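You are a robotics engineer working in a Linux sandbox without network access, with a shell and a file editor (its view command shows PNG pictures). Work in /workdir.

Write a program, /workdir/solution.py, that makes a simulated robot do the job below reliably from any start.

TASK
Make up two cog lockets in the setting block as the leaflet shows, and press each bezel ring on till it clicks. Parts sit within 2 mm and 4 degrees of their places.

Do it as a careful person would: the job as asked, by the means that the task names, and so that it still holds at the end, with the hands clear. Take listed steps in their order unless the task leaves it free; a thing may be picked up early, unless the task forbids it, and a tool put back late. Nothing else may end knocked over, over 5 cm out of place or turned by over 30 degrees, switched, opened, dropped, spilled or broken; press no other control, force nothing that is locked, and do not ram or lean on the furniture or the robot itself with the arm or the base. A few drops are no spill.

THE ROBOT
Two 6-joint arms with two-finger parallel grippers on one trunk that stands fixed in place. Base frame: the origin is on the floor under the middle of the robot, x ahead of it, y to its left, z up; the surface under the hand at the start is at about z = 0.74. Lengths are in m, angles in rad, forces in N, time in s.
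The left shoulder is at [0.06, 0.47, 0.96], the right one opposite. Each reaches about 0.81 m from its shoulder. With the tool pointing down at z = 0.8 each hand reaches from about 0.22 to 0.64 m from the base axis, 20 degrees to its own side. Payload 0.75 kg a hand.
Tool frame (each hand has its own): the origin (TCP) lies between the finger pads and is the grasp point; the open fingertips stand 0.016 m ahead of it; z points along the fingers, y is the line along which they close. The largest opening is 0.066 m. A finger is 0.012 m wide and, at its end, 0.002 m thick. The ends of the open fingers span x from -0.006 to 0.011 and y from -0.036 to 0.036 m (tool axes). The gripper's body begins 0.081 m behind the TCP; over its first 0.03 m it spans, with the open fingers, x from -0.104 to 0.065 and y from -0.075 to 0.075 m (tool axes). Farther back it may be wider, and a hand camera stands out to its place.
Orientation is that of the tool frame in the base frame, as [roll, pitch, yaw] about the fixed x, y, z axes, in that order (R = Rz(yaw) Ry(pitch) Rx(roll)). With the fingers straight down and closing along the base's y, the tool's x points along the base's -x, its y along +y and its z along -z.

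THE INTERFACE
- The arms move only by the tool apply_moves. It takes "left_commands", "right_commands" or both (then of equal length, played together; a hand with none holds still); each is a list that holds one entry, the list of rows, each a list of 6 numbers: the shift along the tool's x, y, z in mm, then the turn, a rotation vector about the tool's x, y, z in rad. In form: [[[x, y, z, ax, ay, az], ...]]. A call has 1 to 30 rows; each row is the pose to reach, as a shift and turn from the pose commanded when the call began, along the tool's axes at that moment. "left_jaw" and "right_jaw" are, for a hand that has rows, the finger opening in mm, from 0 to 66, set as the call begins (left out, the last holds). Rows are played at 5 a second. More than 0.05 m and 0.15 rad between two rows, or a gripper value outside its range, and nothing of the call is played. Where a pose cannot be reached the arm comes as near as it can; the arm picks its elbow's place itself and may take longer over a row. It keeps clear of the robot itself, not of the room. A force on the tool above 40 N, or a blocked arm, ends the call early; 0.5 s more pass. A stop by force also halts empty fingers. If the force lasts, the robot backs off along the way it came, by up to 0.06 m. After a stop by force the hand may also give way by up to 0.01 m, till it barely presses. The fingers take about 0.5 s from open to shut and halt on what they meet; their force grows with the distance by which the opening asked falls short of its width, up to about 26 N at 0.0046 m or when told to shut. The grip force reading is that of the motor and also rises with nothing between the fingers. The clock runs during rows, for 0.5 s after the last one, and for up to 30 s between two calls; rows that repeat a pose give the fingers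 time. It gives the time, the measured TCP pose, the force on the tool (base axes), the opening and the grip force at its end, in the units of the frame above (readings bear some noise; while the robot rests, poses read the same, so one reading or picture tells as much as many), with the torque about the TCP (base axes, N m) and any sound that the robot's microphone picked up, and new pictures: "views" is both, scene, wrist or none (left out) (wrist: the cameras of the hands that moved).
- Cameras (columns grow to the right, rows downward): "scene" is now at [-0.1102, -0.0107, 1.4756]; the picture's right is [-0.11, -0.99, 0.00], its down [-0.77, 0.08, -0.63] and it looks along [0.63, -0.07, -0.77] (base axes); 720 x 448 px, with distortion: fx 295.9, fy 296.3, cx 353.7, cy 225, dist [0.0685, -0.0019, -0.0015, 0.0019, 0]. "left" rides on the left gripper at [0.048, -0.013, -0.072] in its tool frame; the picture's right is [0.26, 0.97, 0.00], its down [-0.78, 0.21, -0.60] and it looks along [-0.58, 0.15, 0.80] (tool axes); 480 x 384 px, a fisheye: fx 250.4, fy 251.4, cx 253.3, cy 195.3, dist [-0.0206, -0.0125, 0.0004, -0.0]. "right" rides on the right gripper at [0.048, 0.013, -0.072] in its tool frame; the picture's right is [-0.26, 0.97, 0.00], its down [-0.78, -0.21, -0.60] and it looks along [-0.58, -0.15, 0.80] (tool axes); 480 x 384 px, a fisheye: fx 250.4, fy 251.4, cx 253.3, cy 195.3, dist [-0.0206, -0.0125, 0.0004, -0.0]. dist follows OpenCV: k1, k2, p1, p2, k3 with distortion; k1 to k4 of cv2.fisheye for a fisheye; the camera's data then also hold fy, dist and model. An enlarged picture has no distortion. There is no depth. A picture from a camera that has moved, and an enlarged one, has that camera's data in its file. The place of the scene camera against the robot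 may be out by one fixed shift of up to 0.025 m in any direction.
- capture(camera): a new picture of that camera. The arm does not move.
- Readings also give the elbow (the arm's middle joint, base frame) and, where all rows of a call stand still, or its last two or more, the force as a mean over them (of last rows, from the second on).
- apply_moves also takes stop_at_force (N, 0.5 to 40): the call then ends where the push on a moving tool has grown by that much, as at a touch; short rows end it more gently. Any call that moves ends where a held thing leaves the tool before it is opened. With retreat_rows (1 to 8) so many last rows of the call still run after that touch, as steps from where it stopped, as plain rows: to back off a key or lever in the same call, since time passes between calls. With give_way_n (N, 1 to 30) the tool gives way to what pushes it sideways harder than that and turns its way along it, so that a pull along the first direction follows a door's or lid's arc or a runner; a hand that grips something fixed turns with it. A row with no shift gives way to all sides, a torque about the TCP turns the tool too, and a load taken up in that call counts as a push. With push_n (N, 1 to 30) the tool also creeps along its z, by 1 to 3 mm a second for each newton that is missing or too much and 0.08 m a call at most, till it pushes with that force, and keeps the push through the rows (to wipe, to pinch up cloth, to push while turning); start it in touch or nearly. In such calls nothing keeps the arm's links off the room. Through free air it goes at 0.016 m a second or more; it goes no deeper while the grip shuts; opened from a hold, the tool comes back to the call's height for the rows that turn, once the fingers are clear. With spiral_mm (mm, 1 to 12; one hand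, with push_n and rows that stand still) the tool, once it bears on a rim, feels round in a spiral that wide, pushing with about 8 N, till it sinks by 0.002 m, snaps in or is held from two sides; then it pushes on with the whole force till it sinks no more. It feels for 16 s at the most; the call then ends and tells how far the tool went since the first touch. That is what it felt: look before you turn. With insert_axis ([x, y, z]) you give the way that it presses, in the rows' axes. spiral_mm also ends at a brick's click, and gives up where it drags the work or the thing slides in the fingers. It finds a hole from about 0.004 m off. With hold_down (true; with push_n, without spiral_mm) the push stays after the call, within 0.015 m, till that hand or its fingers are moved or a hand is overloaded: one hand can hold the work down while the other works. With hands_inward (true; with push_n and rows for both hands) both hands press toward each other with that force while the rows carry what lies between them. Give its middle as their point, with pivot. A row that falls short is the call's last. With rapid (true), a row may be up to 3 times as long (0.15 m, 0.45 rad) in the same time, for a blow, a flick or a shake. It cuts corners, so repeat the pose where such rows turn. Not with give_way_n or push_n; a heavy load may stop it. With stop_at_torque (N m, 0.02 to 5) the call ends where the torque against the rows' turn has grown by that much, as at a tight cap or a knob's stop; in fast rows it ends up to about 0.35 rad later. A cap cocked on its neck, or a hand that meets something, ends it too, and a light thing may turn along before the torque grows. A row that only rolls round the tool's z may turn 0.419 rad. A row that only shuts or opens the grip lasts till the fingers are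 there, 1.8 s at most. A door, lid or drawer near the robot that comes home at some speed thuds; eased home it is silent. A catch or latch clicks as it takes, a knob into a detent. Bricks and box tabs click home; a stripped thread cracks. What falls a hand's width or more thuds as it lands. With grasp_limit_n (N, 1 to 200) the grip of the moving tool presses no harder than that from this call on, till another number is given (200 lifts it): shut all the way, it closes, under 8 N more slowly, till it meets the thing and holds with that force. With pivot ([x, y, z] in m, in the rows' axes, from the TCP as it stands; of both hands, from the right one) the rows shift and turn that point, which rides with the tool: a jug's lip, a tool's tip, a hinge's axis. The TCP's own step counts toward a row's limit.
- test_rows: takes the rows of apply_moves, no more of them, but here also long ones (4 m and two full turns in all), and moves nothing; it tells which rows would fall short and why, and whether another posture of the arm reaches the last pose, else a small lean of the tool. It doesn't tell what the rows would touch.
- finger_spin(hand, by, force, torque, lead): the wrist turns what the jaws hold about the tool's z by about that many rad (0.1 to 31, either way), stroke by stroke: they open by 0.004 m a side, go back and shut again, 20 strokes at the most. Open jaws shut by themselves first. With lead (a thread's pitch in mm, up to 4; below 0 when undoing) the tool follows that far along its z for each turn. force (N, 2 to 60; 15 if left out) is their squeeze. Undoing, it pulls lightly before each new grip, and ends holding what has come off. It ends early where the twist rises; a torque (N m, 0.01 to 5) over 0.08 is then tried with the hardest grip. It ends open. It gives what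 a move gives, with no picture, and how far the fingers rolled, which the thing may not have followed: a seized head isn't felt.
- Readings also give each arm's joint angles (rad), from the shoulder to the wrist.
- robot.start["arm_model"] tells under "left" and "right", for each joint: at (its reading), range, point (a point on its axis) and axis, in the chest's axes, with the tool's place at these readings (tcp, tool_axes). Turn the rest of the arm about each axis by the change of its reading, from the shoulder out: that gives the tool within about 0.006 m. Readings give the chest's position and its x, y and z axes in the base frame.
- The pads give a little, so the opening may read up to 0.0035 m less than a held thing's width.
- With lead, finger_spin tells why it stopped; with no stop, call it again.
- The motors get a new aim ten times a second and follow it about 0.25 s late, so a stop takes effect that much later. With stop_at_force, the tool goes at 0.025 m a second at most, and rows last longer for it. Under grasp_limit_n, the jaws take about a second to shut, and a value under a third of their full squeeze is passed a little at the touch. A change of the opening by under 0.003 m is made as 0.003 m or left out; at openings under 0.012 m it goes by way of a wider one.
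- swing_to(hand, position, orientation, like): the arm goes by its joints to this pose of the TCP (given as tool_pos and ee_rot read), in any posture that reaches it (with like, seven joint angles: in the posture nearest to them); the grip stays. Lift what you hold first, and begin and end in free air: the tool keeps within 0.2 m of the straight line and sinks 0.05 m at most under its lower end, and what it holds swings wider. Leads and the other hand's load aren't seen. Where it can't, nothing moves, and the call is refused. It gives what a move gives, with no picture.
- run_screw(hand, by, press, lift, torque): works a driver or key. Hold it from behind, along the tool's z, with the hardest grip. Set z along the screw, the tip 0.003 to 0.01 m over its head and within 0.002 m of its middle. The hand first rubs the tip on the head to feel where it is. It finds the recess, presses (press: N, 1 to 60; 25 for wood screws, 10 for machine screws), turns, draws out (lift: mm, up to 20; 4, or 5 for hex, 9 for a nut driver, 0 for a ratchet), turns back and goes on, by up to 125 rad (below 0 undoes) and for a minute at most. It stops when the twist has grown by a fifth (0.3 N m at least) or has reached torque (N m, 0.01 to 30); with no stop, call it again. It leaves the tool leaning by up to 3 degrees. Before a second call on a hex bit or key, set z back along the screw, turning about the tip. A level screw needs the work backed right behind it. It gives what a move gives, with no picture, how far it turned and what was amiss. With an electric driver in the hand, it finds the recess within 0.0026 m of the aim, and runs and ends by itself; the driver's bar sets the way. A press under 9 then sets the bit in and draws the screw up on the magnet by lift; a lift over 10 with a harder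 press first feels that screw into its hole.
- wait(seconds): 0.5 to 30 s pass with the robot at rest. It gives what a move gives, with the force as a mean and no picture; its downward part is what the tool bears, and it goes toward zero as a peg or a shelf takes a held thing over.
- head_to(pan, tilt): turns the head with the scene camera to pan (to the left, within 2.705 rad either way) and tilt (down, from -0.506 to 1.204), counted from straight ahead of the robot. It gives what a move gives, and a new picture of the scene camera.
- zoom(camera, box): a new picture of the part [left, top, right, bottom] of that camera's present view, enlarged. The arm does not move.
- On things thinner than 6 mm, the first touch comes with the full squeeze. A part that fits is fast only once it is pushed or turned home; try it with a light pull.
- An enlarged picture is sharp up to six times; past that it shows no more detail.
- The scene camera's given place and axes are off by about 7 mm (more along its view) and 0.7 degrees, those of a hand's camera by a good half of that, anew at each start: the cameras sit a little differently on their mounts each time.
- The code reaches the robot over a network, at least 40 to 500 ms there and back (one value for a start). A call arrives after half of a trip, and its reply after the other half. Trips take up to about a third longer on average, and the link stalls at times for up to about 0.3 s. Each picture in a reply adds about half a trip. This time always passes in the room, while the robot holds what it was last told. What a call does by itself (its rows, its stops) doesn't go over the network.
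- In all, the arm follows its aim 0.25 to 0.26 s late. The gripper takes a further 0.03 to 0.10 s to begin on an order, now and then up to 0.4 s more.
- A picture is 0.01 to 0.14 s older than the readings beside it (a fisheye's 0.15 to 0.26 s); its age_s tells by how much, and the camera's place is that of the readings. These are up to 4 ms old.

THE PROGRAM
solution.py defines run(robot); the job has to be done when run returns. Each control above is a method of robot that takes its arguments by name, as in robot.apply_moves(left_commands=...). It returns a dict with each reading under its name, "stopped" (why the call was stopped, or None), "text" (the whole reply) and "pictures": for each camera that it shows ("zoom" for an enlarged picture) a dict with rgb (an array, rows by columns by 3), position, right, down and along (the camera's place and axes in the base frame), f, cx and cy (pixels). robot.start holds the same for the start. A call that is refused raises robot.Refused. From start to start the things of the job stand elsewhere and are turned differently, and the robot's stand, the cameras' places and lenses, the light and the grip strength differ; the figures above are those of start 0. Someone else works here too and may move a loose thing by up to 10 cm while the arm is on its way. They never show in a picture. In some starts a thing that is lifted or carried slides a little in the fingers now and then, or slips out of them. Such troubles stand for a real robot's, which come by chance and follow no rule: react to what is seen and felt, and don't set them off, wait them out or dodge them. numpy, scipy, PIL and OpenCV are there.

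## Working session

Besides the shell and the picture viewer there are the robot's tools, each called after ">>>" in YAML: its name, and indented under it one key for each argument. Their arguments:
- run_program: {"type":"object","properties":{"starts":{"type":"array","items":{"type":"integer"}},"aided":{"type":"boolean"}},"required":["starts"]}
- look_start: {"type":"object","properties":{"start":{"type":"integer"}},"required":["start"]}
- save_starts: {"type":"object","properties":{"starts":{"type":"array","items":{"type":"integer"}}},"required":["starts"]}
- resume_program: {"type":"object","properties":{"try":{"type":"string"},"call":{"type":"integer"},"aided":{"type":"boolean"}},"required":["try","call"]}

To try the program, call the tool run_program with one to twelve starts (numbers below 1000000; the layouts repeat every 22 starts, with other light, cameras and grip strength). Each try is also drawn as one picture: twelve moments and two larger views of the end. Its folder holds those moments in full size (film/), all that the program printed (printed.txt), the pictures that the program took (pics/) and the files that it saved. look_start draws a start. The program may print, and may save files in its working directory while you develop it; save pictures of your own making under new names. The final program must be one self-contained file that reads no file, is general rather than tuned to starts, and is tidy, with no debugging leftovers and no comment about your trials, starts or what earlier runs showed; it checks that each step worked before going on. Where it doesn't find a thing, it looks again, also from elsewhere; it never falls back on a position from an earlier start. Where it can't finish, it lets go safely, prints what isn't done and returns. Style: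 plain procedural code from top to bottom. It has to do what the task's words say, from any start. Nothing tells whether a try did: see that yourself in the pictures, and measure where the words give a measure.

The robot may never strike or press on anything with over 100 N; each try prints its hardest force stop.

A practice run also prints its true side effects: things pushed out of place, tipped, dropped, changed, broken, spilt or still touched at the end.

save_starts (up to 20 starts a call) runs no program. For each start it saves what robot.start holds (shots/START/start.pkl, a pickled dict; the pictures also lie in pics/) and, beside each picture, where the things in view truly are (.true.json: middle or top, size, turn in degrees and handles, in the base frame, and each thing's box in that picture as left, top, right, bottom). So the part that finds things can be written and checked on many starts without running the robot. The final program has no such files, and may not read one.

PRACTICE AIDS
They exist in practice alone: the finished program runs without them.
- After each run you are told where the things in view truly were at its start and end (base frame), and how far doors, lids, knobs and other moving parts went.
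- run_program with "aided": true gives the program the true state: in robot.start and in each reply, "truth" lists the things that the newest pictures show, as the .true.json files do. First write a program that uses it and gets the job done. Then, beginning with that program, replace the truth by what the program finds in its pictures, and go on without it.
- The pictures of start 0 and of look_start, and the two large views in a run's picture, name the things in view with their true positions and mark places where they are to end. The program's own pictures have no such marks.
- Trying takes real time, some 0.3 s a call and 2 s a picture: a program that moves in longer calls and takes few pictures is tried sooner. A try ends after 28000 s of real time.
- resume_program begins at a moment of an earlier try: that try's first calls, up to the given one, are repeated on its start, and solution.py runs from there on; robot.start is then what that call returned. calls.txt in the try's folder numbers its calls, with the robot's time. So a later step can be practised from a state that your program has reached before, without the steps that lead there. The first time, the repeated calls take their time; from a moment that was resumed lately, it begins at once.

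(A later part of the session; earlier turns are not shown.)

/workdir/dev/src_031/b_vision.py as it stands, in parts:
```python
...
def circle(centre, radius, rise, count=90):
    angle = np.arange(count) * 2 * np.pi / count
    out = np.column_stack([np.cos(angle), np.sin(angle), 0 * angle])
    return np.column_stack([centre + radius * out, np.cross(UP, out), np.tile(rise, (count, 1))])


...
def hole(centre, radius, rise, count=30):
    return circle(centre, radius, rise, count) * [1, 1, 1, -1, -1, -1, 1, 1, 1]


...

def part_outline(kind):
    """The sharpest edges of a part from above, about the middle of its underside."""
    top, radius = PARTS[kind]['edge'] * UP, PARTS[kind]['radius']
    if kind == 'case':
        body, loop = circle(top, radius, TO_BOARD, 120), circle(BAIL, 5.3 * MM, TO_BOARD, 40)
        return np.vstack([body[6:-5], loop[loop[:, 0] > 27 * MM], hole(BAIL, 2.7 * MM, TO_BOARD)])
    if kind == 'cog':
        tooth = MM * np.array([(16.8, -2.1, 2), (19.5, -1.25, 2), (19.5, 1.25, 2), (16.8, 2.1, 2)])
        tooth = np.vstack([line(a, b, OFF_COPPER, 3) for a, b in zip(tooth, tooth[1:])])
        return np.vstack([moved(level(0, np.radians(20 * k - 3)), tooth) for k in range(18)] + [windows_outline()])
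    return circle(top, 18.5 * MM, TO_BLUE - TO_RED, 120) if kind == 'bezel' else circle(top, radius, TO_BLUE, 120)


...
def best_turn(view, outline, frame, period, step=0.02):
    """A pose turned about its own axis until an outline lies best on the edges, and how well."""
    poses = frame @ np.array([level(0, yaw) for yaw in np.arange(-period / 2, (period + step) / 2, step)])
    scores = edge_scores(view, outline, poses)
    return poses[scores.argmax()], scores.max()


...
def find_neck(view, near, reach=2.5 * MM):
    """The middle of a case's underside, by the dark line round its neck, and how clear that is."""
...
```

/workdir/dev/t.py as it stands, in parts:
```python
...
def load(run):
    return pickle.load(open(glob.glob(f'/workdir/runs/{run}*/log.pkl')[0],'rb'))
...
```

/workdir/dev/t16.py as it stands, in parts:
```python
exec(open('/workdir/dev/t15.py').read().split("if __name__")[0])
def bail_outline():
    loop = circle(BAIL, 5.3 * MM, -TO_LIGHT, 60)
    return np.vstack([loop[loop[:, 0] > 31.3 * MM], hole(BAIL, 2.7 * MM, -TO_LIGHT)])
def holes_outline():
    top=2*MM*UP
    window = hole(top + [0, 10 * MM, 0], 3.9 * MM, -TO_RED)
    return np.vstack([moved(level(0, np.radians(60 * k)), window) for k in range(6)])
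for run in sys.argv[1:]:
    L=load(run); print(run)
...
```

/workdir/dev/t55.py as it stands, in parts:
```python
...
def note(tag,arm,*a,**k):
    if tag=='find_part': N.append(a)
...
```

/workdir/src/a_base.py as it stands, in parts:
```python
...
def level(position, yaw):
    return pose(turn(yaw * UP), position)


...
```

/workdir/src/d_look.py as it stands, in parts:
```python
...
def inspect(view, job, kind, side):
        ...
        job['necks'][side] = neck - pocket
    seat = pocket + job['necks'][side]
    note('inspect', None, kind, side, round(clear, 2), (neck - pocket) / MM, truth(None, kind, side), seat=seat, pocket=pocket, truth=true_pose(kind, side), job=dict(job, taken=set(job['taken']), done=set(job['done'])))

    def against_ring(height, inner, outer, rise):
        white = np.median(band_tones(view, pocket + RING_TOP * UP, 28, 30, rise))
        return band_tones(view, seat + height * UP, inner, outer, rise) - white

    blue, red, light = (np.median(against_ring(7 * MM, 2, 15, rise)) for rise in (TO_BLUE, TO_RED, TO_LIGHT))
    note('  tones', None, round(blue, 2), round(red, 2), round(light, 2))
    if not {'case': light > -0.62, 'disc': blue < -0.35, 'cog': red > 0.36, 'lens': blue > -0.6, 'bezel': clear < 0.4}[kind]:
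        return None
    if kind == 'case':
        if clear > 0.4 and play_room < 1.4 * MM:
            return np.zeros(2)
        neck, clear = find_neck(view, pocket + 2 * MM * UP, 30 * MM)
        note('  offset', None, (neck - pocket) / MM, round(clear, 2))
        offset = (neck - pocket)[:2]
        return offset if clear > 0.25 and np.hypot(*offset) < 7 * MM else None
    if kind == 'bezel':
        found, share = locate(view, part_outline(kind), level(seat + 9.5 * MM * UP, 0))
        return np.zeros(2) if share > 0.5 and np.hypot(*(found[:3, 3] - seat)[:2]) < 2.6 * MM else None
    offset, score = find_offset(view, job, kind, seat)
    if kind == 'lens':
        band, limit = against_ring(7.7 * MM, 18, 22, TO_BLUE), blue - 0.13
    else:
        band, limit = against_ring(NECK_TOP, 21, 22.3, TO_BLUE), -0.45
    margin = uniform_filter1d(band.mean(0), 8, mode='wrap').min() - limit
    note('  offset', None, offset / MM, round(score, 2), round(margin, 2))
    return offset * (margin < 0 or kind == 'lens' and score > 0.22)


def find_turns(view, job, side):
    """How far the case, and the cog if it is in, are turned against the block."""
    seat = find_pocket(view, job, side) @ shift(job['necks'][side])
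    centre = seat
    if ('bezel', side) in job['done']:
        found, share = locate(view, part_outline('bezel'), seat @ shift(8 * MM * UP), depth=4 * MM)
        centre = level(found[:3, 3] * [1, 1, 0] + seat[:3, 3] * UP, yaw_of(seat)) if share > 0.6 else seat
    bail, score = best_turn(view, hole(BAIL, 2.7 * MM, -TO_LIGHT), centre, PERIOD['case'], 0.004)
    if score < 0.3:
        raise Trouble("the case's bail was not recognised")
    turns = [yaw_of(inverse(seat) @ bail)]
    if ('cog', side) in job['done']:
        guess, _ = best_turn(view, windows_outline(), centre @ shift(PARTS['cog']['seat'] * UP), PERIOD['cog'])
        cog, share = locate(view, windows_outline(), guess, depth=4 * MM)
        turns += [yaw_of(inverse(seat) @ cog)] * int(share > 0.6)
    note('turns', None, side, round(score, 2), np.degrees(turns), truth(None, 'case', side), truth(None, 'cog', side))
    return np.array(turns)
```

```bash
cd /workdir && cat src/z_run.py; cat dev/build.sh dev/aids.py dev/harness.py dev/t.py
```

```text
# ---------------------------------------------------------------- choosing and placing a hand

def hand_for(place, held, heading):
    """The hand's pose that puts a point, given in the hand's frame, at a place."""
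    return level(place - turn(heading * UP) @ held, heading)


def heading_at(arm, place):
    """The heading that suits the wrist at a place."""
    return bearing(arm, place)[0] + arm['side'] * 0.2


def lowest(heights, hand, lean, width):
    """The height under which the hand would meet something while its fingers close on this width."""
    fingers = [(FINGER + [0, width / 2 + gap * MM, 0]) * [1, side, 1] for gap in (1.5, 5) for side in SIDES]
    points = apply(hand @ tool_in_hand(lean), np.vstack(fingers + [BODY]))
    return hand[2, 3] + np.max(height_at(heights, points) - points[:, 2])


def grip_for(heights, kind, lying, lean, heading):
    """The hand's pose for gripping a part as it lies, how much of the rim it takes, and how poor that is."""
    part = PARTS[kind]
    slope = abs(lying[:3, 2] @ turn(heading * UP)[:, 1])
    middle = apply(lying, part['edge'] / 2 * UP)
    top = middle[2] + part['edge'] / 2 - slope * part['radius']
    hand = hand_for(middle, [1 * MM, 0, 0], heading)
    hand[2, 3] = max(top - part['edge'] - part['grip'], lowest(heights, hand, lean, 2 * part['radius']) + 1.2 * MM)
    bite = top - hand[2, 3]
    on_bail = kind == 'case' and abs(np.sin(heading - yaw_of(lying))) > 0.9
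    return hand, bite, 3 * on_bail + 3 * slope - bite / (8 * MM) + max(0, 3 - bite / MM)


def park(arm):
    """Raises the hand and puts it aside, ahead of its shoulder."""
    aside = apply(arm['board'], arm['shoulder'] * [1, 1, 0] + [0.42, -arm['side'] * 0.04, TABLE_HEIGHT + 0.17])
    rise(arm, 80 * MM)
    travel(arm, level(aside, heading_at(arm, aside)))
    arm['parked'] = True


def awkwardness(arm, lean, places, headings):
    """How near an arm comes to a straight elbow or wrist, at which it moves less steadily."""
    try:
        angles = np.array([angles_for(dict(arm, lean=lean), hand) for hand in map(level, places, headings)])
    except Trouble:
        return np.inf
    elbow, wrist = angles[:, 2].min(), np.abs(angles[:, 3]).max()
    return max(0, 1.2 - elbow) + 15 * max(0, 0.7 - elbow) + 0.4 * max(0, wrist - 0.6)


def plan(arms, places, twist=None, period=2 * np.pi, hindrance=lambda lean, heading: 0, limit=np.inf):
    """The arm, lean and headings that best reach these places, or None if all are poorer than limit.

    With a twist, the second heading is that far from the first, give or take a period, where the wrist allows.
    """
    best = None
    for arm in arms:
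        for more in (*np.arange(0, 1.7, 0.2), -0.8, -1.0, -1.2):
            headings = np.array([heading_at(arm, place) for place in places])
            headings[0] += arm['side'] * more
            turning = max(0.3 * more, -0.6 * more)
            if twist is not None:
                middle = min(period / 2 - 0.05, 0.8)
                wanted = middle + wrapped(arm['side'] * (headings[0] + twist - headings[1]) - middle, period)
                headings[1] += arm['side'] * np.clip(wanted, -0.05, 1.6)
                turning += 0.1 * abs(wanted) + min(1, 2 * abs(wanted - np.clip(wanted, -0.05, 1.6)))
            for lean in np.arange(0.15, 0.64, 0.04):
                cost = turning + 0.4 * lean + 3 * max(0, 0.35 - lean) + hindrance(lean, headings[0])
                if cost < limit:
                    cost += awkwardness(arm, lean, places, headings)
                if cost < limit:
                    limit, best = cost, (arm, lean, headings)
    note('plan', best and best[0], round(limit, 2))
    return best


def plan_grip(arms, job, kind, side, lying, heights, limit):
    """The plan for taking a part as it lies to its seat."""
    twist = yaw_of(job['block']) - yaw_of(lying) if kind in PERIOD else None
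    return plan(arms, [lying[:3, 3], seat_place(job, side) + 15 * MM * UP], twist, PERIOD.get(kind),
                lambda lean, heading: grip_for(heights, kind, lying, lean, heading)[2], limit)


def engage(arms, choice):
    """Makes a plan's arm ready and puts the other aside; tells the arm and its first heading."""
    if choice is None:
        raise Trouble('neither arm reaches the place')
    arm, lean, headings = choice
    note('choose', arm, round(lean, 2), headings)
    for other in arms:
        rise(other)
        if other is not arm and not other['parked']:
            park(other)
    arm['parked'], arm['lean'] = False, lean
    return arm, headings[0]


def hover(arm, job, base, hand, jaw=None):
    """Brings the hand to a pose given in the frame of the board or the block, looking on the way."""
    goal = job[base] @ hand
    travel(arm, shift(max(0, CRUISE - goal[2, 3]) * UP) @ goal, jaw)
    look(arm, job)
    settle(arm, job[base] @ hand, 2.5 * MM, 2.5 * MM, give=30 * MM)
    look(arm, job)


def over_seat(arms, job, side, **wishes):
    """Brings an open hand over a pocket, and tells the arm, its heading and where the case's middle is."""
    arm, heading = engage(arms, plan(arms, [seat_place(job, side)] * 2, **wishes))
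    hover(arm, job, 'block', level(pocket_place(side) + 25 * MM * UP, heading - yaw_of(job['block'])), 66 * MM)
    return arm, heading, find_pocket(close_up(arm), job, side)[:3, 3] + job['necks'][side]


def overlook(arm, job, place, spread=0.0):
    """A wide view from high over a place."""
    rise(arm, 80 * MM)
    arm['parked'], arm['lean'] = False, max(0.45, arm['lean'])
    travel(arm, level(place, heading_at(arm, place)))
    return look(arm, job, spread)


# ---------------------------------------------------------------- finding things

def find_job(arms, job, scene=None):
    """Finds the board roughly with the head's camera and then closely with each hand's."""
    for pan in (0.2, 0, -0.3, 0.4):
        if scene is None:
            for arm in arms:
                park(arm)
            scene = arms[0]['robot'].head_to(pan=pan, tilt=0.9)['pictures']['scene']
        try:
            board = inverse(find_board(scene))
            for arm in arms:
                arm.update(board=board, to_board=board, lean=0.45)
                overlook(arm, job, np.array([-0.03, arm['side'] * 0.24, 0.16]), spread=0.06)
                arm['board'] = arm['to_board']
            return
        except Trouble as trouble:
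            print(f'Looking again: {trouble}.')
            scene = None
    raise Trouble('the job board was not found')


def find_block(arms, job):
    """Finds the setting block, wherever it stands on the board."""
    place = np.array([-0.02, 0, 0.12])
    view = overlook(engage(arms, plan(arms, [place]))[0], job, place)
    if not view['block seen']:
        rings = np.vstack([moved(shift(pocket_place(side)), ring_outline()[::4]) for side in SIDES])
        poses = np.array([[level(place, yaw) for place in grid(0, 0.12, 3 * MM)] for yaw in np.arange(-0.6, 0.61, 0.05)])
        scores = np.array([edge_scores(view, rings, row) for row in poses])
        shares, _, block = fit_board(view, dict(job, block=poses.reshape(-1, 4, 4)[scores.argmax()]), np.eye(4))
        note('find_block', None, scores.max(), shares, block[:2, 3] / MM)
        if shares[1] > 0.7:
            job['block'] = block


def seek(arms, job, kind, side):
    """Looks for a part all over its half of the board, on its stand and by its seat, and tells how it lies."""
    job['taken'].add((kind, side))
    poses = resting_poses(height_map(job), kind, grid(np.array([0.035, side * 0.14, 0]), 0.2, 3 * MM))
    scores = np.zeros(len(poses))
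    for x, y in ((0.01, 0.07), (0.07, 0.14), (0.01, 0.22)):
        place = np.array([x, side * y, 0.12])
        arm, _ = engage(arms, plan(arms, [place]))
        view = overlook(arm, job, place)
        note('survey', arm, kind, side, truth(arm, kind, side), view=view, truth=true_pose(kind, side), job=dict(job, taken=set(job['taken']), done=set(job['done'])))
        for top, radius in round_things(job):
            rim = circle(top, radius + 2.5 * MM, UP, 24)[:, :3]
            view = covered(view, np.vstack([rim, rim - 12 * MM * UP * (top[2] < BLOCK[3])]))
        scores = np.maximum(scores, edge_scores(view, rim_outline(kind), poses, 1.5))
    leads = [(0.45, stand_place(kind, side), 15 * MM), (0.5, seat_place(job, side), 28 * MM)]
    for _ in range(3):
        place = poses[scores.argmax(), :3, 3]
        leads.append((scores.max(), place, 12 * MM))
        scores[np.linalg.norm(poses[:, :3, 3] - place, axis=1) < 15 * MM] = 0
    note('leads', None, *[np.r_[lead[0], lead[1] / MM] for lead in leads[2:]], true_pose(kind, side) is not None and true_pose(kind, side)[:3, 3] / MM)
    for _, place, reach in sorted(leads, key=lambda lead: -lead[0]):
        choice = plan(arms, [place], limit=3)
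        if choice is None:
            continue
        arm, heading = engage(arms, choice)
        hover(arm, job, 'board', level(place * [1, 1, 0] + (CLEAR + 5 * MM) * UP, heading), 66 * MM)
        lying = find_part(close_up(arm), job, kind, place, reach)
        if lying is not None:
            return lying
    raise Trouble(f'the {kind} was not found')


# ---------------------------------------------------------------- handling parts

def let_go(arm):
    """Opens the fingers at the start of a slow lift, while friction still holds the joints."""
    arm['load'] = None
    play(arm, [arm['command'] - [0, 0.045, 0.012, 0, 0, 0]], 66 * MM, stop_at_force=40)


def holds(arm, kind):
    return -6.5 * MM < opening(arm) - 2 * PARTS[kind]['radius'] < 2.5 * MM


def better_place(arms, job, kind, side, lying):
    """The nearest pose in which a part is easy to grip and to which it can slide in a straight line."""
    heights, start = height_map(job), lying[:3, 3]
    roomy, ways = widened(heights, 4 * MM), circle(0, 1, UP, 24)[:, :3]
    for far in np.arange(3, 160, 3) * MM:
        poses = resting_poses(heights, kind, start + far * ways) @ level(0, yaw_of(lying))
        free = poses[:, 2, 3] < start[2] + 1.5 * MM
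        for goal in poses[free]:
            if far > 12 * MM and plan_grip(arms, job, kind, side, goal, roomy, POOR_GRIP - 0.3):
                return goal
        ways = ways[free]
    raise Trouble(f'the {kind} lies where it cannot be gripped')


def slide(arms, job, kind, lying, goal):
    """Draws a part along under the shut fingertips."""
    heights, way = widened(height_map(job), 2 * MM), (goal - lying)[:3, 3]
    touch = turn(np.arctan2(way[1], way[0]) * UP) @ PARTS[kind]['touch']
    first, last = (apply(frame @ level(0, -yaw_of(frame)), touch) for frame in (lying, goal))

    def in_the_way(lean, heading):
        return sum(max(0, lowest(heights, level(place, heading), lean, 0) - place[2]) for place in (first, last)) / MM

    arm, heading = engage(arms, plan(arms, [first, last], 0, hindrance=in_the_way))
    hover(arm, job, 'board', level(first * [1, 1, 0] + CLEAR * UP, heading), 0)
    for height in (15 * MM, 0):
        settle(arm, level(first + height * UP, heading), 1.2 * MM, 1.2 * MM)
    step = -(4 * MM + max(0, first[2] - last[2])) * UP
    for _ in range(30):
        end = arm['command'] + np.linalg.solve(hand_jacobian(arm, arm['command']), np.r_[step, 0, 0, 0])
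        go(arm, ramp(arm, arm['command'], end, 3 * MM))
        short = (last - hand_now(arm)[:3, 3]) * [1, 1, 0]
        note('  slide', arm, short / MM, round(hand_now(arm)[2, 3] / MM, 1), arm['reply'][arm['name'] + '_contact_force'])
        if short @ way < 2 * MM * np.linalg.norm(way):
            break
        step = short * min(0.6, 15 * MM / np.linalg.norm(short))
    rise(arm)


def fetch(arms, job, kind, side, lying):
    """Picks a part up with the arm that suits best, and tells which."""
    heights = widened(height_map(dict(job, taken=job['taken'] | {(kind, side)})), 1 * MM)
    if not plan_grip(arms, job, kind, side, lying, heights, POOR_GRIP):
        goal = better_place(arms, job, kind, side, lying)
        slide(arms, job, kind, lying, goal)
        note('SLID', None, lying[:3, 3] / MM, goal[:3, 3] / MM, true_pose(kind, side) is not None and true_pose(kind, side)[:3, 3] / MM, truth(None, kind, side))
        lying = goal
    width, place = 2 * PARTS[kind]['radius'], lying[:3, 3]
    choice = plan_grip(arms, job, kind, side, lying, heights, POOR_GRIP)
    arm, heading = engage(arms, choice)
    hand = grip_for(heights, kind, lying, arm['lean'], heading)[0]
    above = max(hand[2, 3] + 22 * MM, lowest(widened(heights, 8 * MM), hand, arm['lean'], width) + 10 * MM)
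    hover(arm, job, 'board', shift((above - hand[2, 3]) * UP) @ hand, width + 10 * MM)
    job['taken'].add((kind, side))
    lying = find_part(close_up(arm), job, kind, place, 12 * MM)
    if lying is None:
        raise Trouble(f'the {kind} is not where it should be')
    hand, bite, _ = grip_for(widened(height_map(job), 1 * MM), kind, lying, arm['lean'], heading)
    note('grip', arm, hand[:3, 3] / MM, round(bite / MM, 1), truth(arm, kind, side))
    if bite < 0:
        raise Trouble(f'there is no room for the fingers by the {kind}')
    settle(arm, shift((above - hand[2, 3]) * UP) @ hand, 1.2 * MM, 1.2 * MM)
    settle(arm, hand, 1.2 * MM, np.clip(bite / 4, 0.6 * MM, 1.2 * MM))
    if bite < 2 * MM:
        go(arm, [arm['command'] - depth * MM * upward(arm, arm['command']) for depth in (1, 2, 3)])
    set_jaw(arm, 0, 6, ease=6 * MM * (bite >= 2 * MM), grasp_limit_n=6)
    view = close_up(arm)
    held = inverse(view['hand']) @ lying
    held[1, 3] = 0
    found, share = locate(view, part_outline(kind), view['hand'] @ held)
    held = inverse(view['hand']) @ found if share > 0.55 else held
    note('lifted', arm, held[:3, 3] / MM, round(np.degrees(yaw_of(held) + heading), 1), round(share, 2), round(opening(arm) / MM, 1), truth(arm, kind, side))
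    if not holds(arm, kind):
        let_go(arm)
        raise Trouble(f'the fingers missed the {kind}')
    arm['load'] = dict(kind=kind, held=held, heading=choice[2][1])
    rise(arm)
    return arm


def put(arm, job, side):
    """Holds a part just over its seat and lets it go."""
    load = arm['load']
    kind = load['kind']

    def above(seat, height):
        held, heading = load['held'], load['heading']
        if kind in PERIOD:
            heading += np.clip(wrapped(yaw_of(job['block']) - yaw_of(held) - heading, PERIOD[kind]), -0.25, 0.25)
            heading += arm['side'] * max(0, arm['side'] * (heading_at(arm, seat) - heading) - 0.1)
        height += (RING_TOP if kind == 'case' else NECK_TOP) + 3.5 * MM
        height += max(held[2, 3], np.sin(tilt_of(held)) * PARTS[kind]['radius'] - 3 * MM, 0)
        return hand_for(seat + height * UP, held[:3, 3], heading)

    mishap(arm, job, kind, side, 'way', above(seat_place(job, side), 6 * MM))
    hover(arm, job, 'block', inverse(job['block']) @ above(seat_place(job, side), 6 * MM))
    mishap(arm, job, kind, side, 'hover', above(seat_place(job, side), 6 * MM))
    for across in np.linspace(0.42, 0.9, 9) * MM:
        view = close_up(arm)
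        if kind in ('disc', 'cog', 'bezel'):
            found, share = locate(view, part_outline(kind), view['hand'] @ load['held'], reaches=(14, 8, 6, 4, 3))
            note('  held', arm, ((inverse(view['hand']) @ found) - load['held'])[:3, 3] / MM, round(share, 2))
            if share > 0.6:
                load['held'] = inverse(view['hand']) @ found
        seat = find_pocket(behind(view, load), job, side)[:3, 3] + job['necks'][side]
        miss = np.r_[(seat - apply(view['hand'], load['held'][:3, 3]))[:2], (above(seat, 0) - view['hand'])[2, 3]]
        note('over', arm, -miss / MM, round(np.degrees(yaw_of(view['hand'] @ load['held']) - yaw_of(job['block'])), 1), held=load['held'])
        if np.hypot(*miss[:2]) < across and abs(miss[2]) < 2 * MM:
            break
        settle(arm, above(seat, 0), across - 0.05 * MM, 1.6 * MM)
    mishap(arm, job, kind, side, 'miss', above(seat, 0))
    let_go(arm)


def nudge(arms, job, kind, side, offset):
    """Closes the fingers over the middle of a seat, so that a part that has caught on its edge slides in."""
    direction = np.arctan2(offset[1], offset[0])
    arm, heading, seat = over_seat(arms, job, side, hindrance=lambda lean, heading: 2 * max(0.2, abs(np.cos(heading - direction))))
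    closing, offset = turn(heading * UP)[:, 1], np.r_[offset, 0]
    middle = seat + offset - closing * np.clip(offset @ closing, -9 * MM, 9 * MM)
    first = NECK_GRIP if kind == 'case' else NECK_TOP + PARTS[kind]['edge'] / 2 + 0.4 * MM
    for height in first + MM * np.array([0, 0.6, 1.2]):
        settle(arm, level(middle + height * UP, heading), 1 * MM, 0.5 * MM)
        set_jaw(arm, 37 * MM, 8, ease=6 * MM, grasp_limit_n=6)
        caught_neck = opening(arm) > 2 * NECK_RADIUS - 3 * MM
        note('nudged', arm, (hand_now(arm)[:3, 3] - seat) / MM, round(opening(arm) / MM, 1), round(np.degrees(heading - direction)))
        let_go(arm)
        if kind == 'case' or not caught_neck:
            break
    return arm


def twist(arms, job, side, angle):
    """Turns a case in its pocket, by the last joint alone."""
    angle = np.clip(angle, -0.25, 0.25)
    arm, heading, seat = over_seat(arms, job, side, twist=angle)
    settle(arm, level(seat + NECK_GRIP * UP, heading), 0.8 * MM, 0.8 * MM)
    set_jaw(arm, 0, 6, ease=6 * MM, grasp_limit_n=6)
    goal = yaw_of(hand_now(arm)) + angle
    for _ in range(8):
        short = goal - yaw_of(hand_now(arm))
        note('  twist', arm, round(np.degrees(short), 1), (hand_now(arm)[:3, 3] - seat) / MM, round(opening(arm) / MM, 1))
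        if short * np.sign(angle) < 0.004:
            break
        go(arm, [arm['command'] + [0, 0, 0, 0, 0, short / hand_jacobian(arm, arm['command'])[5, 5]]])
    let_go(arm)
    return arm


def press(arms, job, side):
    """Presses a bezel straight down with both fingertips, and tells the arm and whether it clicked."""
    arm, heading, seat = over_seat(arms, job, side)
    set_jaw(arm, 42 * MM, grasp_limit_n=200)
    settle(arm, level(seat + 19.5 * MM * UP, heading), 0.8 * MM, 1.2 * MM)
    jacobian = hand_jacobian(arm, arm['command'])
    path = [arm['command'], arm['command'] - (hand_now(arm)[2, 3] - seat[2] - 14 * MM) * upward(arm, arm['command'])]
    play(arm, ramp(arm, *path, 1.5 * MM) + [path[-1]] * 3)
    for force in (10, 15, 20, 24, 28, 32, 35, 35):
        if arm['reply'].get('heard') or arm['reply']['stopped']:
            break
        felt = arm['to_board'][:3, :3] @ arm['reply'][arm['name'] + '_mean force']
        note('push', arm, force, felt, (hand_now(arm)[:3, 3] - seat) / MM)
        path.append(path[-1] + jacobian[:3].T @ ((felt - force * UP) * [0.25, 0.25, 0.9]) / STIFFNESS)
        play(arm, ramp(arm, *path[-2:], 2 * MM) + [path[-1]] * 3)
    clicked = 'snap' in str(arm['reply'].get('heard'))
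    note('pressed', arm, arm['reply'].get('heard'), arm['reply'].get(arm['name'] + '_mean force'), truth(arm, 'bezel', side))
    play(arm, path[:1] if arm['reply']['stopped'] else path[::-1])
    rise(arm, seat[2] + 25 * MM)
    set_jaw(arm, 66 * MM)
    return arm, clicked


# ---------------------------------------------------------------- the job

def make_sure(arms, arm, job, kind, side):
    """Sees to it that a part at its seat is right in and square with the block; false if it is not there."""
    if kind != 'bezel' or (kind, side) not in job['done']:
        job['done'].discard((kind, side))
        offset = inspect(close_up(arm), job, kind, side)
        for _ in range(5):
            if offset is not None and offset.any():
                arm = nudge(arms, job, kind, side, offset)
                offset = inspect(close_up(arm), job, kind, side)
        if offset is None or offset.any():
            return False
        if kind == 'bezel':
            arm, clicked = press(arms, job, side)
            if not clicked:
                return False
        job['done'].add((kind, side))
    for _ in range(12):
        turns = find_turns(close_up(arm), job, side)
        if np.abs(turns).max() < np.radians(2.2) or abs(turns.mean()) < np.radians(0.8):
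            break
        arm = twist(arms, job, side, -turns.mean())
    if np.abs(turns).max() > np.radians(4) and kind == 'bezel':
        print(f'Not right: the {SIDES[side]} locket is turned by {np.degrees(np.abs(turns).max()):.0f} degrees.')
    return True


def set_part(arms, job, kind, side):
    """Brings a part into its seat from wherever it lies, and tells whether that worked."""
    lying, upset = level(stand_place(kind, side), 0), False
    for _ in range(8):
        try:
            if upset:
                find_job(arms, job)
                find_block(arms, job)
            carriers = [arm for arm in arms if arm['load']]
            if not carriers and (kind, side) in job['taken']:
                if make_sure(arms, over_seat(arms, job, side)[0], job, kind, side):
                    return True
            upset = False
            if carriers:
                arm, = carriers
            else:
                arm = fetch(arms, job, kind, side, seek(arms, job, kind, side) if lying is None else lying)
            put(arm, job, side)
            if make_sure(arms, arm, job, kind, side):
                return True
        except Trouble as trouble:
            print(f'The {SIDES[side]} {kind}: {trouble}.')
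            note('TROUBLE', None, str(trouble)[:90])
            upset = True
            for arm in arms:
                if not arm['parked'] and not (arm['load'] and holds(arm, kind)):
                    let_go(arm)
        lying = None
    return False


def put_back(arms, job, side):
    """Sets a part that is still in a hand back on its stand."""
    for arm in arms:
        if arm['load']:
            kind, held = arm['load']['kind'], arm['load']['held']
            place = stand_place(kind, side) + 2 * MM * UP
            try:
                rise(arm)
                hand = hand_for(place, held[:3, 3], heading_at(arm, place))
                travel(arm, shift((CRUISE - hand[2, 3]) * UP) @ hand)
                settle(arm, shift(15 * MM * UP) @ hand, 2 * MM, 2 * MM, give=30 * MM)
                settle(arm, hand, 1.5 * MM, 1.5 * MM)
            except Trouble as trouble:
                print(f'The {kind} could not be put back: {trouble}.')
            let_go(arm)


def run(robot):
    arms = [make_arm(robot, name) for name in SIDES.values()]
    job = dict(board=np.eye(4), block=np.eye(4), taken=set(), done=set(), necks={side: np.zeros(3) for side in SIDES})
    sides = list(SIDES)
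    try:
        find_job(arms, job, robot.start['pictures']['scene'])
        for arm in arms:
            find_fingers(arm)
        find_block(arms, job)
        for kind in PARTS:
            for side in list(sides):
                note('PART', None, kind, side, max(arm['reply']['time_s'] for arm in arms))
                if not set_part(arms, job, kind, side):
                    note('FAILED', None, kind, side, truth(None, kind, side))
                    put_back(arms, job, side)
                    sides.remove(side)
                note('SEATED', None, truth(None, kind, side))
    except Trouble as trouble:
        print(f'Stopped: {trouble}.')
    for arm in arms:
        try:
            park(arm)
        except Trouble as trouble:
            print(f"The {arm['name']} hand may not be clear: {trouble}.")
    for side, name in SIDES.items():
        missing = [kind for kind in PARTS if (kind, side) not in job['done']]
        print(f'Not done: the {name} locket still needs its ' + ', '.join(missing) + '.' if missing else f'The {name} locket is made up.')
#!/bin/sh
# usage: build.sh TASKFILE [odds of practice drops]
cd /workdir; (cat $(LC_ALL=C ls src/[a-y]*.py) ${1:-src/z_run.py} dev/aids.py; echo "DROP_ODDS = dict(${2})"; cat dev/harness.py) > solution.py; python3 -c "import ast;ast.parse(open('/workdir/solution.py').read())"


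# ---- development aids
WORDS = {'case': 'locket case', 'disc': 'brass disc', 'cog': 'copper cog', 'lens': 'domed lens', 'bezel': 'bezel ring'}
def truths():
    return [LOG[0][1].get('truth') or []] + [e[3]['truth'] for e in LOG if e[0] == 'call' and e[3].get('truth')]
def true_frame(name):
    B = [t for tt in truths() for t in tt if t['name'] == name][-1]
    return level(np.array([*B['centre'][:2], 0.74]), np.radians(B['yaw'] + 90)) @ shift([-0.035 * (name != 'setting block'), 0, 0])
def true_thing(kind, side):
    F = inverse(true_frame('setting block'))
    for T in truths()[::-1]:
        C = [t for t in T if WORDS[kind] in t['name'] and apply(F, t['centre'])[1] * side > -0.035]
        if C: return max(C, key=lambda t: apply(F, t['centre'])[1] * side)
def true_pose(kind, side, frame='blue job board'):
    if not truths()[-1]: return None
    t = true_thing(kind, side)
    half = dict(case=5.75, disc=0.5, cog=1, lens=3.5, bezel=2.75)[kind] * MM
    return inverse(true_frame(frame)) @ level(np.array(t['centre']), np.radians(t['yaw'] + 90)) @ shift([-4.4 * MM * (kind == 'case'), 0, -half])
def truth(arm, kind, side):
    P = true_pose(kind, side, 'setting block')
    return P is not None and (kind, np.round((P[:3, 3] - pocket_place(side)) / MM, 1).tolist(), round(np.degrees(yaw_of(P))), true_thing(kind, side)['tilt'])
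DROPS = {}
def mishap(arm, job, kind, side, stage, goal):
    """Practice only: opens the fingers on the way, to try the recovery."""
    first = (kind, side) not in DROPS
    if first:
        rng = np.random.default_rng(int(abs(LOG[0][1]['left_tool_pos'][0]) * 1e4) + int(arm['reply']['time_s'] * 10))
        DROPS[kind, side] = [rng.choice(['way', 'hover', 'miss', 'none'], p=DROP_ODDS.get(kind, [0, 0, 0, 1])), max(0, rng.uniform(-0.15, 1)), rng]
    plan, fraction, rng = DROPS[kind, side]
    if plan != stage: return
    DROPS[kind, side][0] = 'none'
    if stage == 'miss':
        angle, far = rng.uniform(0, 7), (1 + fraction * (5 if kind == 'case' else 11)) * MM
        settle(arm, shift(far * np.array([np.cos(angle), np.sin(angle), 0])) @ goal, 1 * MM, 1.5 * MM)
        return note('MISS', arm, kind, side, far / MM * np.array([np.cos(angle), np.sin(angle)]))
    if stage == 'way':
        end = angles_for(arm, shift((CRUISE - goal[2, 3]) * UP) @ goal) + arm['lag']
        go(arm, [arm['command'] + fraction * (end - arm['command'])])
    else:
        angle = rng.uniform(0, 7)
        settle(arm, shift(fraction * 5 * MM * np.array([np.cos(angle), np.sin(angle), 0]) - 4 * MM * UP) @ goal, 1.5 * MM, 1.5 * MM)
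    play(arm, [arm['command']] * 3, 66 * MM)
    note('DROP', arm, kind, side, stage, round(fraction, 2), hand_now(arm)[:3, 3] / MM)
    arm['load'] = None
    raise Trouble('dropped for practice')


# ---- development harness
import pickle as _pickle
LOG = []
def note(tag, arm=None, *a, **k):
    LOG.append(('note', tag, arm and arm['name'], a, k))
    if a:
        with np.printoptions(suppress=True, precision=2, linewidth=200):
            with open('notes.txt', 'a') as f: print(len(LOG) - 1, tag, arm['name'][0] if arm else '', *a, file=f)
class _Robot:
    def __init__(self, robot): self._r = robot; self.start = robot.start; self.Refused = robot.Refused; self.n = 0; LOG.append(('start', robot.start))
    def __getattr__(self, name):
        def call(**k):
            r = getattr(self._r, name)(**k); self.n += 1
            LOG.append(('call', name, k, r, self.n)); return r
        return call
_run = run
def run(robot):
    try: _run(_Robot(robot))
    finally: _pickle.dump(LOG, open('log.pkl', 'wb'))
import sys,pickle,glob,time
sys.path.insert(0,'/workdir/dev')
from mont import mont
import numpy as np
np.set_printoptions(suppress=True,precision=2,linewidth=220)
for _f in sorted(glob.glob('/workdir/src/[a-y]*.py')): exec(compile(open(_f).read(),_f,'exec'))
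def draw(pic,T,outs,s=1,hidden=None,gamma=0.7):
    im=(255*(pic['rgb']/255.)**gamma).astype(np.uint8)
    if hidden is not None: im[hidden,1]=np.minimum(im[hidden,1].astype(int)+40,255)
    im=cv2.resize(im,None,fx=s,fy=s,interpolation=cv2.INTER_CUBIC)
    if isinstance(outs,np.ndarray): outs=[outs]
    for X,col in zip(outs,[(255,0,0),(0,255,0),(0,255,255),(255,0,255),(255,255,0)]*4):
        Xc=apply(inverse(T),X[:,:3]); uv=project(pic,Xc)
        for (u,v),z in zip(uv,Xc[:,2]):
            if z>0.01 and abs(u)<2000 and abs(v)<2000: cv2.circle(im,(int(((u+.5)*s-.5)*16),int(((v+.5)*s-.5)*16)),10,col,-1,cv2.LINE_AA,4)
    return im
def rpose(r,h): return pose(Rotation.from_euler('xyz',r[h+'_ee_rot']).as_matrix(), r[h+'_tool_pos'])

def note(*a,**k): pass
def truth(*a): pass
def true_pose(*a): pass
def load(run):
    return pickle.load(open(glob.glob(f'/workdir/runs/{run}*/log.pkl')[0],'rb'))
def fake_arms(L):
    s=L[0][1]
    class R:
        start=s
        def zoom(self,camera,box): return ([e[3] for e in L if e[0]=='call' and e[1]=='zoom' and e[2]['camera']==camera]+[e[3] for e in L if e[0]=='call' and e[1]=='zoom'])[0]
    return {n:make_arm(R(),n) for n in ('right','left')}
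def commands(L):
    """yields index, name, args, reply, q_cmd, q_read"""
    A=fake_arms(L); T={n:forward(a,a['command'])[0] for n,a in A.items()}
    for i,e in enumerate(L):
        if e[0]=='call' and e[1]=='apply_moves':
            for n in A:
                if n+'_commands' in e[2]:
                    row=np.array(e[2][n+'_commands'][0][-1]); T[n]=T[n]@pose(turn(row[3:]),row[:3]/1000)
                    q=read_angles(A[n],e[3]); yield i,n,e[2],e[3],joint_angles(A[n],T[n],q),q,A[n]
```

```bash
cd /workdir && cat dev/t68.py dev/t69.py dev/insp.py dev/t62.py dev/t41.py dev/t27.py dev/t55.py dev/t64.py dev/t58.py; ls runs
```

```text
exec(open('/workdir/dev/insp.py').read())
loop=circle(BAIL,5.3*MM,-TO_LIGHT,40); loop=loop[loop[:,0]>31.5*MM]; H=hole(BAIL,2.7*MM,-TO_LIGHT)
S=[]
for o in inspections('02[5-9]','03'):
    if o['kind']!='case': continue
    v=o['view']; n0,c0=find_neck(v,o['pocket']); n,c=find_neck(v,o['pocket']+2*MM*UP,8*MM)
    sc=[[best_turn(v,X,level(m,0),2*np.pi)[1] for X in (H,loop,np.vstack([H,loop]))] for m in (n0,n)]
    white=np.median(band_tones(v,o['pocket']+RING_TOP*UP,28,30,TO_LIGHT)); B=band_tones(v,o['pocket']+7*MM*UP,2,17,TO_LIGHT)-white
    seated=abs(o['tr'][1][2]-0.3)<0.5
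    row=np.r_[c0,np.linalg.norm(n0-o['pocket'])/MM,sc[0],sc[1],np.percentile(B,[50,15])]
    if seated: S.append(row)
    else: print(o['tag'],o['tr'][1:],row)
S=np.array(S); print(len(S)); print(np.sort(S,0)[:5]); print(np.sort(S,0)[-3:])
exec(open('/workdir/dev/insp.py').read())
loop=circle(BAIL,5.3*MM,-TO_LIGHT,40); loop=loop[loop[:,0]>31.5*MM]; H=hole(BAIL,2.7*MM,-TO_LIGHT)
R=[]
for run in sorted(glob.glob('/workdir/runs/029*')+glob.glob('/workdir/runs/030*')):
    L=pickle.load(open(run+'/log.pkl','rb')); 
    for i,e in enumerate(L):
        if e[0]!='note': continue
        if e[1]=='close_up': v=e[4]['view']; loc=[]
        if e[1]=='inspect': job=e[4]['job']; job=dict(job,necks={s:(e[4]['seat']-e[4]['pocket']) for s in SIDES}); kind=e[3][0]
        if e[1]=='turns':
            side=e[3][0]; seat=find_pocket(v,job,side)@shift(job['necks'][side]); centre=seat
            if kind=='bezel':
                found, share = locate(v, part_outline('bezel'), seat @ shift(8 * MM * UP), depth=4 * MM)
                centre = level(found[:3, 3] * [1, 1, 0] + seat[:3, 3] * UP, yaw_of(seat)) if share > 0.6 else seat
            row=[]
            for X in (H,loop,np.vstack([H,loop])):
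                b,s=best_turn(v,X,centre,2*np.pi,0.004); row+=[np.degrees(yaw_of(inverse(seat)@b))-e[3][3][2],s]
            R.append(row+[kind=='bezel'])
R=np.array(R); np.save('/tmp/bail.npy',R)
for m in (0,1):
    Q=R[R[:,-1]==m]; print(len(Q),'mean',Q.mean(0),'\n std',Q.std(0),'\n min',Q.min(0),'\n max',Q.max(0))
exec(open('/workdir/dev/t.py').read())
import os
def inspections(*pats):
    for run in sorted(sum((glob.glob(f'/workdir/runs/{a}*') for a in pats),[])):
        c=run+'/insp.pkl'; name=run.split('/')[-1].replace('start','')
        if not os.path.exists(run+'/log.pkl'): continue
        if not os.path.exists(c):
            L=pickle.load(open(run+'/log.pkl','rb')); out=[]
            for i,e in enumerate(L):
                if e[0]!='note': continue
                if e[1]=='close_up': v=e[4]['view']
                if e[1]=='inspect' and 'job' in e[4]: out.append(dict(tag=f'{name}:{i}',kind=e[3][0],side=e[3][1],view=v,tr=e[3][-1],**e[4]))
            pickle.dump(out,open(c,'wb'))
        yield from pickle.load(open(c,'rb'))
exec(open('/workdir/dev/insp.py').read())
for o in inspections('02[5-9]','03'):
    if o['kind']!='bezel': continue
    s=''
    for rise in (TO_BLUE,-TO_RED,TO_BLUE-TO_RED,OFF_COPPER):
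        f,sh=locate(o['view'],circle(5.5*MM*UP,18.5*MM,rise,120),level(o['seat']+9.5*MM*UP,0))
        s+=' | %.2f %.1f'%(sh,np.hypot(*(f[:3,3]-o['seat'])[:2])/MM)
    print(o['tag'],o['tr'][1:],'%.2f'%find_neck(o['view'],o['pocket'])[1],s)
exec(open('/workdir/dev/t.py').read())
np.set_printoptions(precision=1)
keep=sys.argv[2].split(',') if len(sys.argv)>2 else ['PART','DROP','MISS','offset','TROUBLE','inspect','touch','lifted','nudged','SEATED','FAILED','FLIPPED','pressed']
for run in sorted(glob.glob(f'/workdir/runs/{sys.argv[1]}*')):
    L=pickle.load(open(run+'/log.pkl','rb')); print(run[-10:]); last=None
    for i,e in enumerate(L):
        if e[0]=='call' and e[3].get('stopped') : print('   ',i,'STOP',e[3]['stopped'][:70])
        if e[0]!='note' or e[1].strip() not in keep: continue
        a=e[3]
        if e[1]=='inspect': a=a[-1][1:] if a[-1] else a
        print('' if e[1]=='PART' else '   ',i,e[1],(e[2] or ' ')[0],*a)
exec(open('/workdir/dev/t.py').read())
from PIL import Image
ims=[]; C={}
for a in sys.argv[1:]:
    run,idx=a.split(':')
    L=C.setdefault(run,None) or load(run); C[run]=L
    for i in idx.split(','):
        back=i.count('-'); j=int(i.strip('-'))+1
        for _ in range(back+1):
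            j-=1
            while not (L[j][0]=='note' and L[j][1]=='close_up'): j-=1
        v=L[j][4]['view']; outs=[]; k=j+1
        while k<len(L) and L[k][0]=='note':
            if 'outline' in L[k][4]: outs.append(L[k][4]['outline'][::4])
            k+=1
        im=draw(v['picture'],v['camera'],outs,s=1.1)[:400,60:460].copy()
        cv2.putText(im,f'{run[-6:]} {j}',(5,20),0,0.6,(255,255,0),2); ims.append(im)
while len(ims)%4: ims.append(ims[0]*0)
Image.fromarray(np.vstack([np.hstack(ims[i:i+4]) for i in range(0,len(ims),4)])).save('/tmp/m.png')
exec(open('/workdir/dev/finds.py').read())
N=[]
def note(tag,arm,*a,**k):
    if tag=='find_part': N.append(a)
seen=set()
for kind in PARTS:
  yes=[];no=[]
  for o in finds(*sys.argv[1:]):
    if o['kind']!=kind: continue
    T=o['truth']; there=np.hypot(*(T[:3,3]-o['near'])[:2])<o['reach']
    key=(o['tag'][:6],o['kind'],tuple((T[:3,3]*300).round()),tuple((o['near'][:2]*100).round()),round(yaw_of(o['view']['hand'])*2))
    if key in seen or (T[2,3]>0.028 and np.hypot(T[0,3],abs(T[1,3])-0.045)<0.004): continue
    seen.add(key)
    f=find_part(o['view'],o['job'],kind,o['near'],o['reach']); a=N[-1]
    if there:
        err=None if f is None else np.hypot(*(f-T)[:2,3])/MM
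        yes.append('%.2f/%.2f'%a[1:3]+('' if err is not None and err<2.2 and abs(np.degrees(tilt_of(f))-o['tilt'])<6 else ' [%s tilt %s err %s %s]'%(o['tag'],o['tilt'],err and round(err,1),f is not None and round(np.degrees(tilt_of(f))))))
    else: no.append('%.2f/%.2f'%a[1:3]+(' [%s FALSE]'%o['tag'] if f is not None else ''))
  print(kind,'there:',*yes); print('   not there:',*no)
exec(open('/workdir/dev/t.py').read())
import os
for run in sorted(glob.glob('/workdir/runs/0[1-9]*')):
    if not os.path.exists(run+'/calls.txt'): continue
    txt=open(run+'/calls.txt').read()
    if not os.path.exists(run+'/notes.txt'): continue
    L=None
    if os.path.getsize(run+'/log.pkl') if os.path.exists(run+'/log.pkl') else 0:
        if int(run.split('/')[-1][:3])<int(sys.argv[1]): continue
        L=pickle.load(open(run+'/log.pkl','rb')); part=None; last=None
        for i,e in enumerate(L):
            if e[0]=='note' and e[1]=='PART': part=e[3][:2]
            if e[0]=='note' and e[1] in('lifted','look','over','grip'): last=(i,e[1])
            if e[0]=='call' and e[3].get('stopped') and 'left the tool' in e[3]['stopped']:
                h='left' if 'left_commands' in e[2] else 'right'
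                print(run[-11:],i,part,last,e[3]['stopped'][:30],e[3][h+'_tool_pos'],len(e[2][h+'_commands'][0]),round(e[3]['time_s']),flush=True)
exec(open('/workdir/dev/t.py').read())
L=load(sys.argv[1]); word=sys.argv[2]; lo,hi=int(sys.argv[3]),int(sys.argv[4]); side=1 if len(sys.argv)<6 else int(sys.argv[5])
for i in range(lo,hi):
    e=L[i]
    if e[0]=='call':
        r=e[3]; T=[t for t in r.get('truth') or [] if word in t['name']]
        n='left' if any(k.startswith('left') for k in e[2]) or e[2].get('camera')=='left' else 'right'
        t=max(T,key=lambda t:t['centre'][1]*side) if T else None
        print(i,e[1],n[0],np.array(r.get(n+'_tool_pos',[0]))*1000,'w %.1f'%(r.get(n+'_grip_width',0)*1000),e[2].get(n+'_jaw',''),t and (t['centre'],t['tilt']))
    elif e[1].strip() in('over','held','lifted','settle','nudged','inspect'): print(i,'   ',e[1],*e[3][:1])
001_start0
003_start0
004_start0
005_start3
006_start0
006_start1
006_start2
006_start4
007_start0
008_start0
009_start1
009_start2
009_start4
010_start1
010_start2
011_start1
011_start2
012_start1
013_start1
014_start0
014_start1
014_start2
015_start0
015_start6
016_start0
016_start1
017_start0
017_start1
017_start6
018_start0
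018_start2
018_start6
018_start7
019_start0
020_start0
021_start2
021_start7
022_start6
022_start7
023_start0
023_start1
023_start2
023_start3
023_start4
023_start5
023_start8
023_start9
024_start22
024_start23
024_start24
024_start25
024_start26
024_start27
024_start28
024_start29
024_start30
024_start31
024_start32
024_start33
025_start29
025_start9
026_start44
026_start45
026_start46
026_start47
027_start44
027_start45
028_start48
028_start49
029_start50
029_start51
029_start52
029_start53
029_start54
029_start55
029_start66
029_start67
029_start68
029_start69
029_start70
029_start71
030_start72
030_start73
031_start74
031_start75
031_start76
031_start77
032_start1
033_start76
```

```bash
cd /workdir && python3 - <<'E'
import re
p='src/b_vision.py'; s=open(p).read()
s=s.replace('''def part_outline(kind):
''','''def bail_outline():
    """A case's bail as it stands out against the pocket's white ring and the block."""
    loop = circle(BAIL, 5.3 * MM, -TO_LIGHT, 40)
    return np.vstack([hole(BAIL, 2.7 * MM, -TO_LIGHT), loop[loop[:, 0] > 31.5 * MM]])


def part_outline(kind):
''')
open(p,'w').write(s)
p='src/d_look.py'; s=open(p).read()
old=s[s.index("    blue, red, light = (np.median(against_ring(7"):s.index("    if kind == 'bezel':\n        found, share")]
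new='''    if kind == 'case':
        light = np.percentile(against_ring(7 * MM, 2, 17, TO_LIGHT), 15)
        note('  light', None, round(light, 2))
        if clear > 0.4 and play_room < 1.4 * MM and light > -0.71:
            return np.zeros(2)
        neck, clear = find_neck(view, pocket + 2 * MM * UP, 8 * MM)
        bail = best_turn(view, bail_outline(), level(neck, 0), PERIOD[kind])[1]
        note('  offset', None, (neck - pocket) / MM, round(clear, 2), round(bail, 2))
        return (neck - pocket)[:2] if clear > 0.25 and (light > -0.71 or bail > 0.5) else None
    blue, red = (np.median(against_ring(7 * MM, 2, 15, rise)) for rise in (TO_BLUE, TO_RED))
    note('  tones', None, round(blue, 2), round(red, 2))
    if not {'disc': blue < -0.35, 'cog': red > 0.36, 'lens': blue > -0.6, 'bezel': clear < 0.4}[kind]:
        return None
'''
s=s.replace(old,new)
s=s.replace("best_turn(view, hole(BAIL, 2.7 * MM, -TO_LIGHT), centre, PERIOD['case'], 0.004)","best_turn(view, bail_outline(), centre, PERIOD['case'], 0.004)")
open(p,'w').write(s)
E
python3 dev/t68.py; python3 -c "
import numpy as np
R=np.load('/tmp/bail.npy'); np.set_printoptions(precision=2,suppress=True)
for m in (0,1):
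    Q=R[R[:,-1]==m]; print(len(Q),Q.mean(0),Q.std(0),Q.min(0),Q.max(0))"
```

```text
030_72:226 ([3.6, 2.0, 2.3], 0, 5) [ 0.29  1.79  0.24  0.29  0.11  0.62  0.54  0.59 -0.06 -0.45]
030_73:100 ([2.6, 0.9, 2.3], 1, 5) [ 0.38  1.49  0.18  0.1   0.09  0.78  0.73  0.77 -0.34 -0.49]
031_74:87 ([-1.4, -17.1, 3.3], 1, 0) [ 0.41  1.84  0.51  0.54  0.38  0.46  0.59  0.36 -0.4  -0.82]
031_74:130 ([-22.8, -29.8, 2.3], -106, 7) [ 0.52  2.2   0.35  0.2   0.22  0.3   0.21  0.19 -0.97 -1.05]
031_74:319 ([1.7, 2.1, 2.3], -15, 4) [ 0.59  2.27  0.71  0.63  0.68  0.77  0.77  0.77 -0.4  -0.61]
031_74:704 ([-1.4, 25.1, 3.3], -1, 0) [ 0.6   0.67  0.29  0.35  0.18  0.27  0.37  0.17 -0.51 -1.02]
031_75:93 ([-1.4, -18.0, 3.3], 0, 0) [ 0.51  2.02  0.49  0.53  0.39  0.51  0.59  0.38 -0.44 -0.86]
031_75:118 ([-10.6, -23.9, 3.3], -68, 0) [ 0.6   2.48  0.2   0.07  0.15  0.22  0.17  0.16 -0.97 -1.07]
031_75:220 ([-16.4, -38.3, 1.3], -57, 14) [ 0.76  2.06  0.33  0.17  0.21  0.3   0.18  0.19 -0.91 -1.  ]
031_76:87 ([4.6, -71.1, -16.7], 1, 13) [ 0.99  1.5   0.11  0.06  0.07  0.16  0.04  0.1  -0.95 -1.01]
031_76:194 ([15.6, -70.4, -21.7], 5, 0) [ 0.99  1.1   0.1   0.04  0.06  0.13  0.12  0.08 -0.96 -1.  ]
031_76:318 ([0.5, -4.9, 2.3], 0, 6) [ 0.38  1.63  0.23  0.46  0.28  0.79  0.76  0.78 -0.22 -0.26]
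031_76:451 ([4.7, 123.5, -16.7], -4, 14) [ 0.99  1.61  0.1   0.06  0.09  0.16  0.05  0.1  -0.95 -0.99]
031_77:87 ([-3.4, -31.0, 3.3], 0, 11) [ 0.53  1.71  0.29  0.31  0.2   0.3   0.34  0.21 -0.87 -1.01]
031_77:276 ([4.6, 64.9, -10.7], 1, 30) [ 0.72  0.98  0.1   0.18  0.05  0.18  0.22  0.1  -0.95 -0.99]
031_77:386 ([2.5, 73.5, -21.7], 11, 0) [ 0.71  1.13  0.12  0.1   0.07  0.17  0.11  0.1  -0.92 -0.99]
031_77:467 ([2.5, 73.5, -21.7], 11, 0) [ 0.61  1.49  0.14  0.11  0.1   0.16  0.1   0.1  -0.88 -0.96]
031_77:555 ([2.5, 73.5, -21.7], 11, 0) [ 0.64  0.86  0.06  0.11  0.05  0.14  0.11  0.1  -0.9  -0.97]
031_77:648 ([2.5, 73.5, -21.7], 11, 0) [ 0.71  1.14  0.12  0.08  0.07  0.17  0.11  0.1  -0.93 -0.99]
031_77:731 ([2.5, 73.5, -21.7], 11, 0) [ 0.6   1.13  0.09  0.14  0.06  0.13  0.12  0.08 -0.88 -0.96]
031_77:820 ([2.5, 73.5, -21.7], 11, 0) [ 0.77  0.99  0.09  0.08  0.07  0.16  0.08  0.1  -0.94 -0.98]
40
[[ 0.47  0.1   0.37  0.58  0.45  0.21  0.34  0.25 -0.48 -0.6 ]
 [ 0.48  0.22  0.48  0.62  0.53  0.41  0.35  0.44 -0.48 -0.59]
 [ 0.51  0.22  0.52  0.63  0.56  0.48  0.36  0.46 -0.43 -0.55]
 [ 0.55  0.22  0.53  0.68  0.59  0.5   0.41  0.48 -0.42 -0.52]
 [ 0.57  0.28  0.56  0.68  0.6   0.51  0.44  0.49 -0.4  -0.51]]
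[[ 0.81  1.    0.74  0.81  0.76  0.68  0.76  0.7  -0.1  -0.13]
 [ 0.82  1.04  0.75  0.81  0.77  0.69  0.78  0.71 -0.1  -0.12]
 [ 0.85  1.17  0.76  0.82  0.78  0.7   0.78  0.73 -0.05 -0.09]]
112 [-0.02  0.68  0.01  0.75 -0.02  0.71  0.  ] [0.38 0.06 0.39 0.05 0.38 0.06 0.  ] [-1.01  0.49 -1.01  0.48 -1.01  0.48  0.  ] [0.83 0.77 0.83 0.83 0.83 0.78 0.  ]
28 [0.05 0.69 0.07 0.76 0.03 0.71 1.  ] [0.36 0.06 0.42 0.06 0.37 0.06 0.  ] [-0.63  0.42 -0.55  0.46 -0.63  0.44  1.  ] [0.99 0.74 1.45 0.82 0.99 0.76 1.  ]
```

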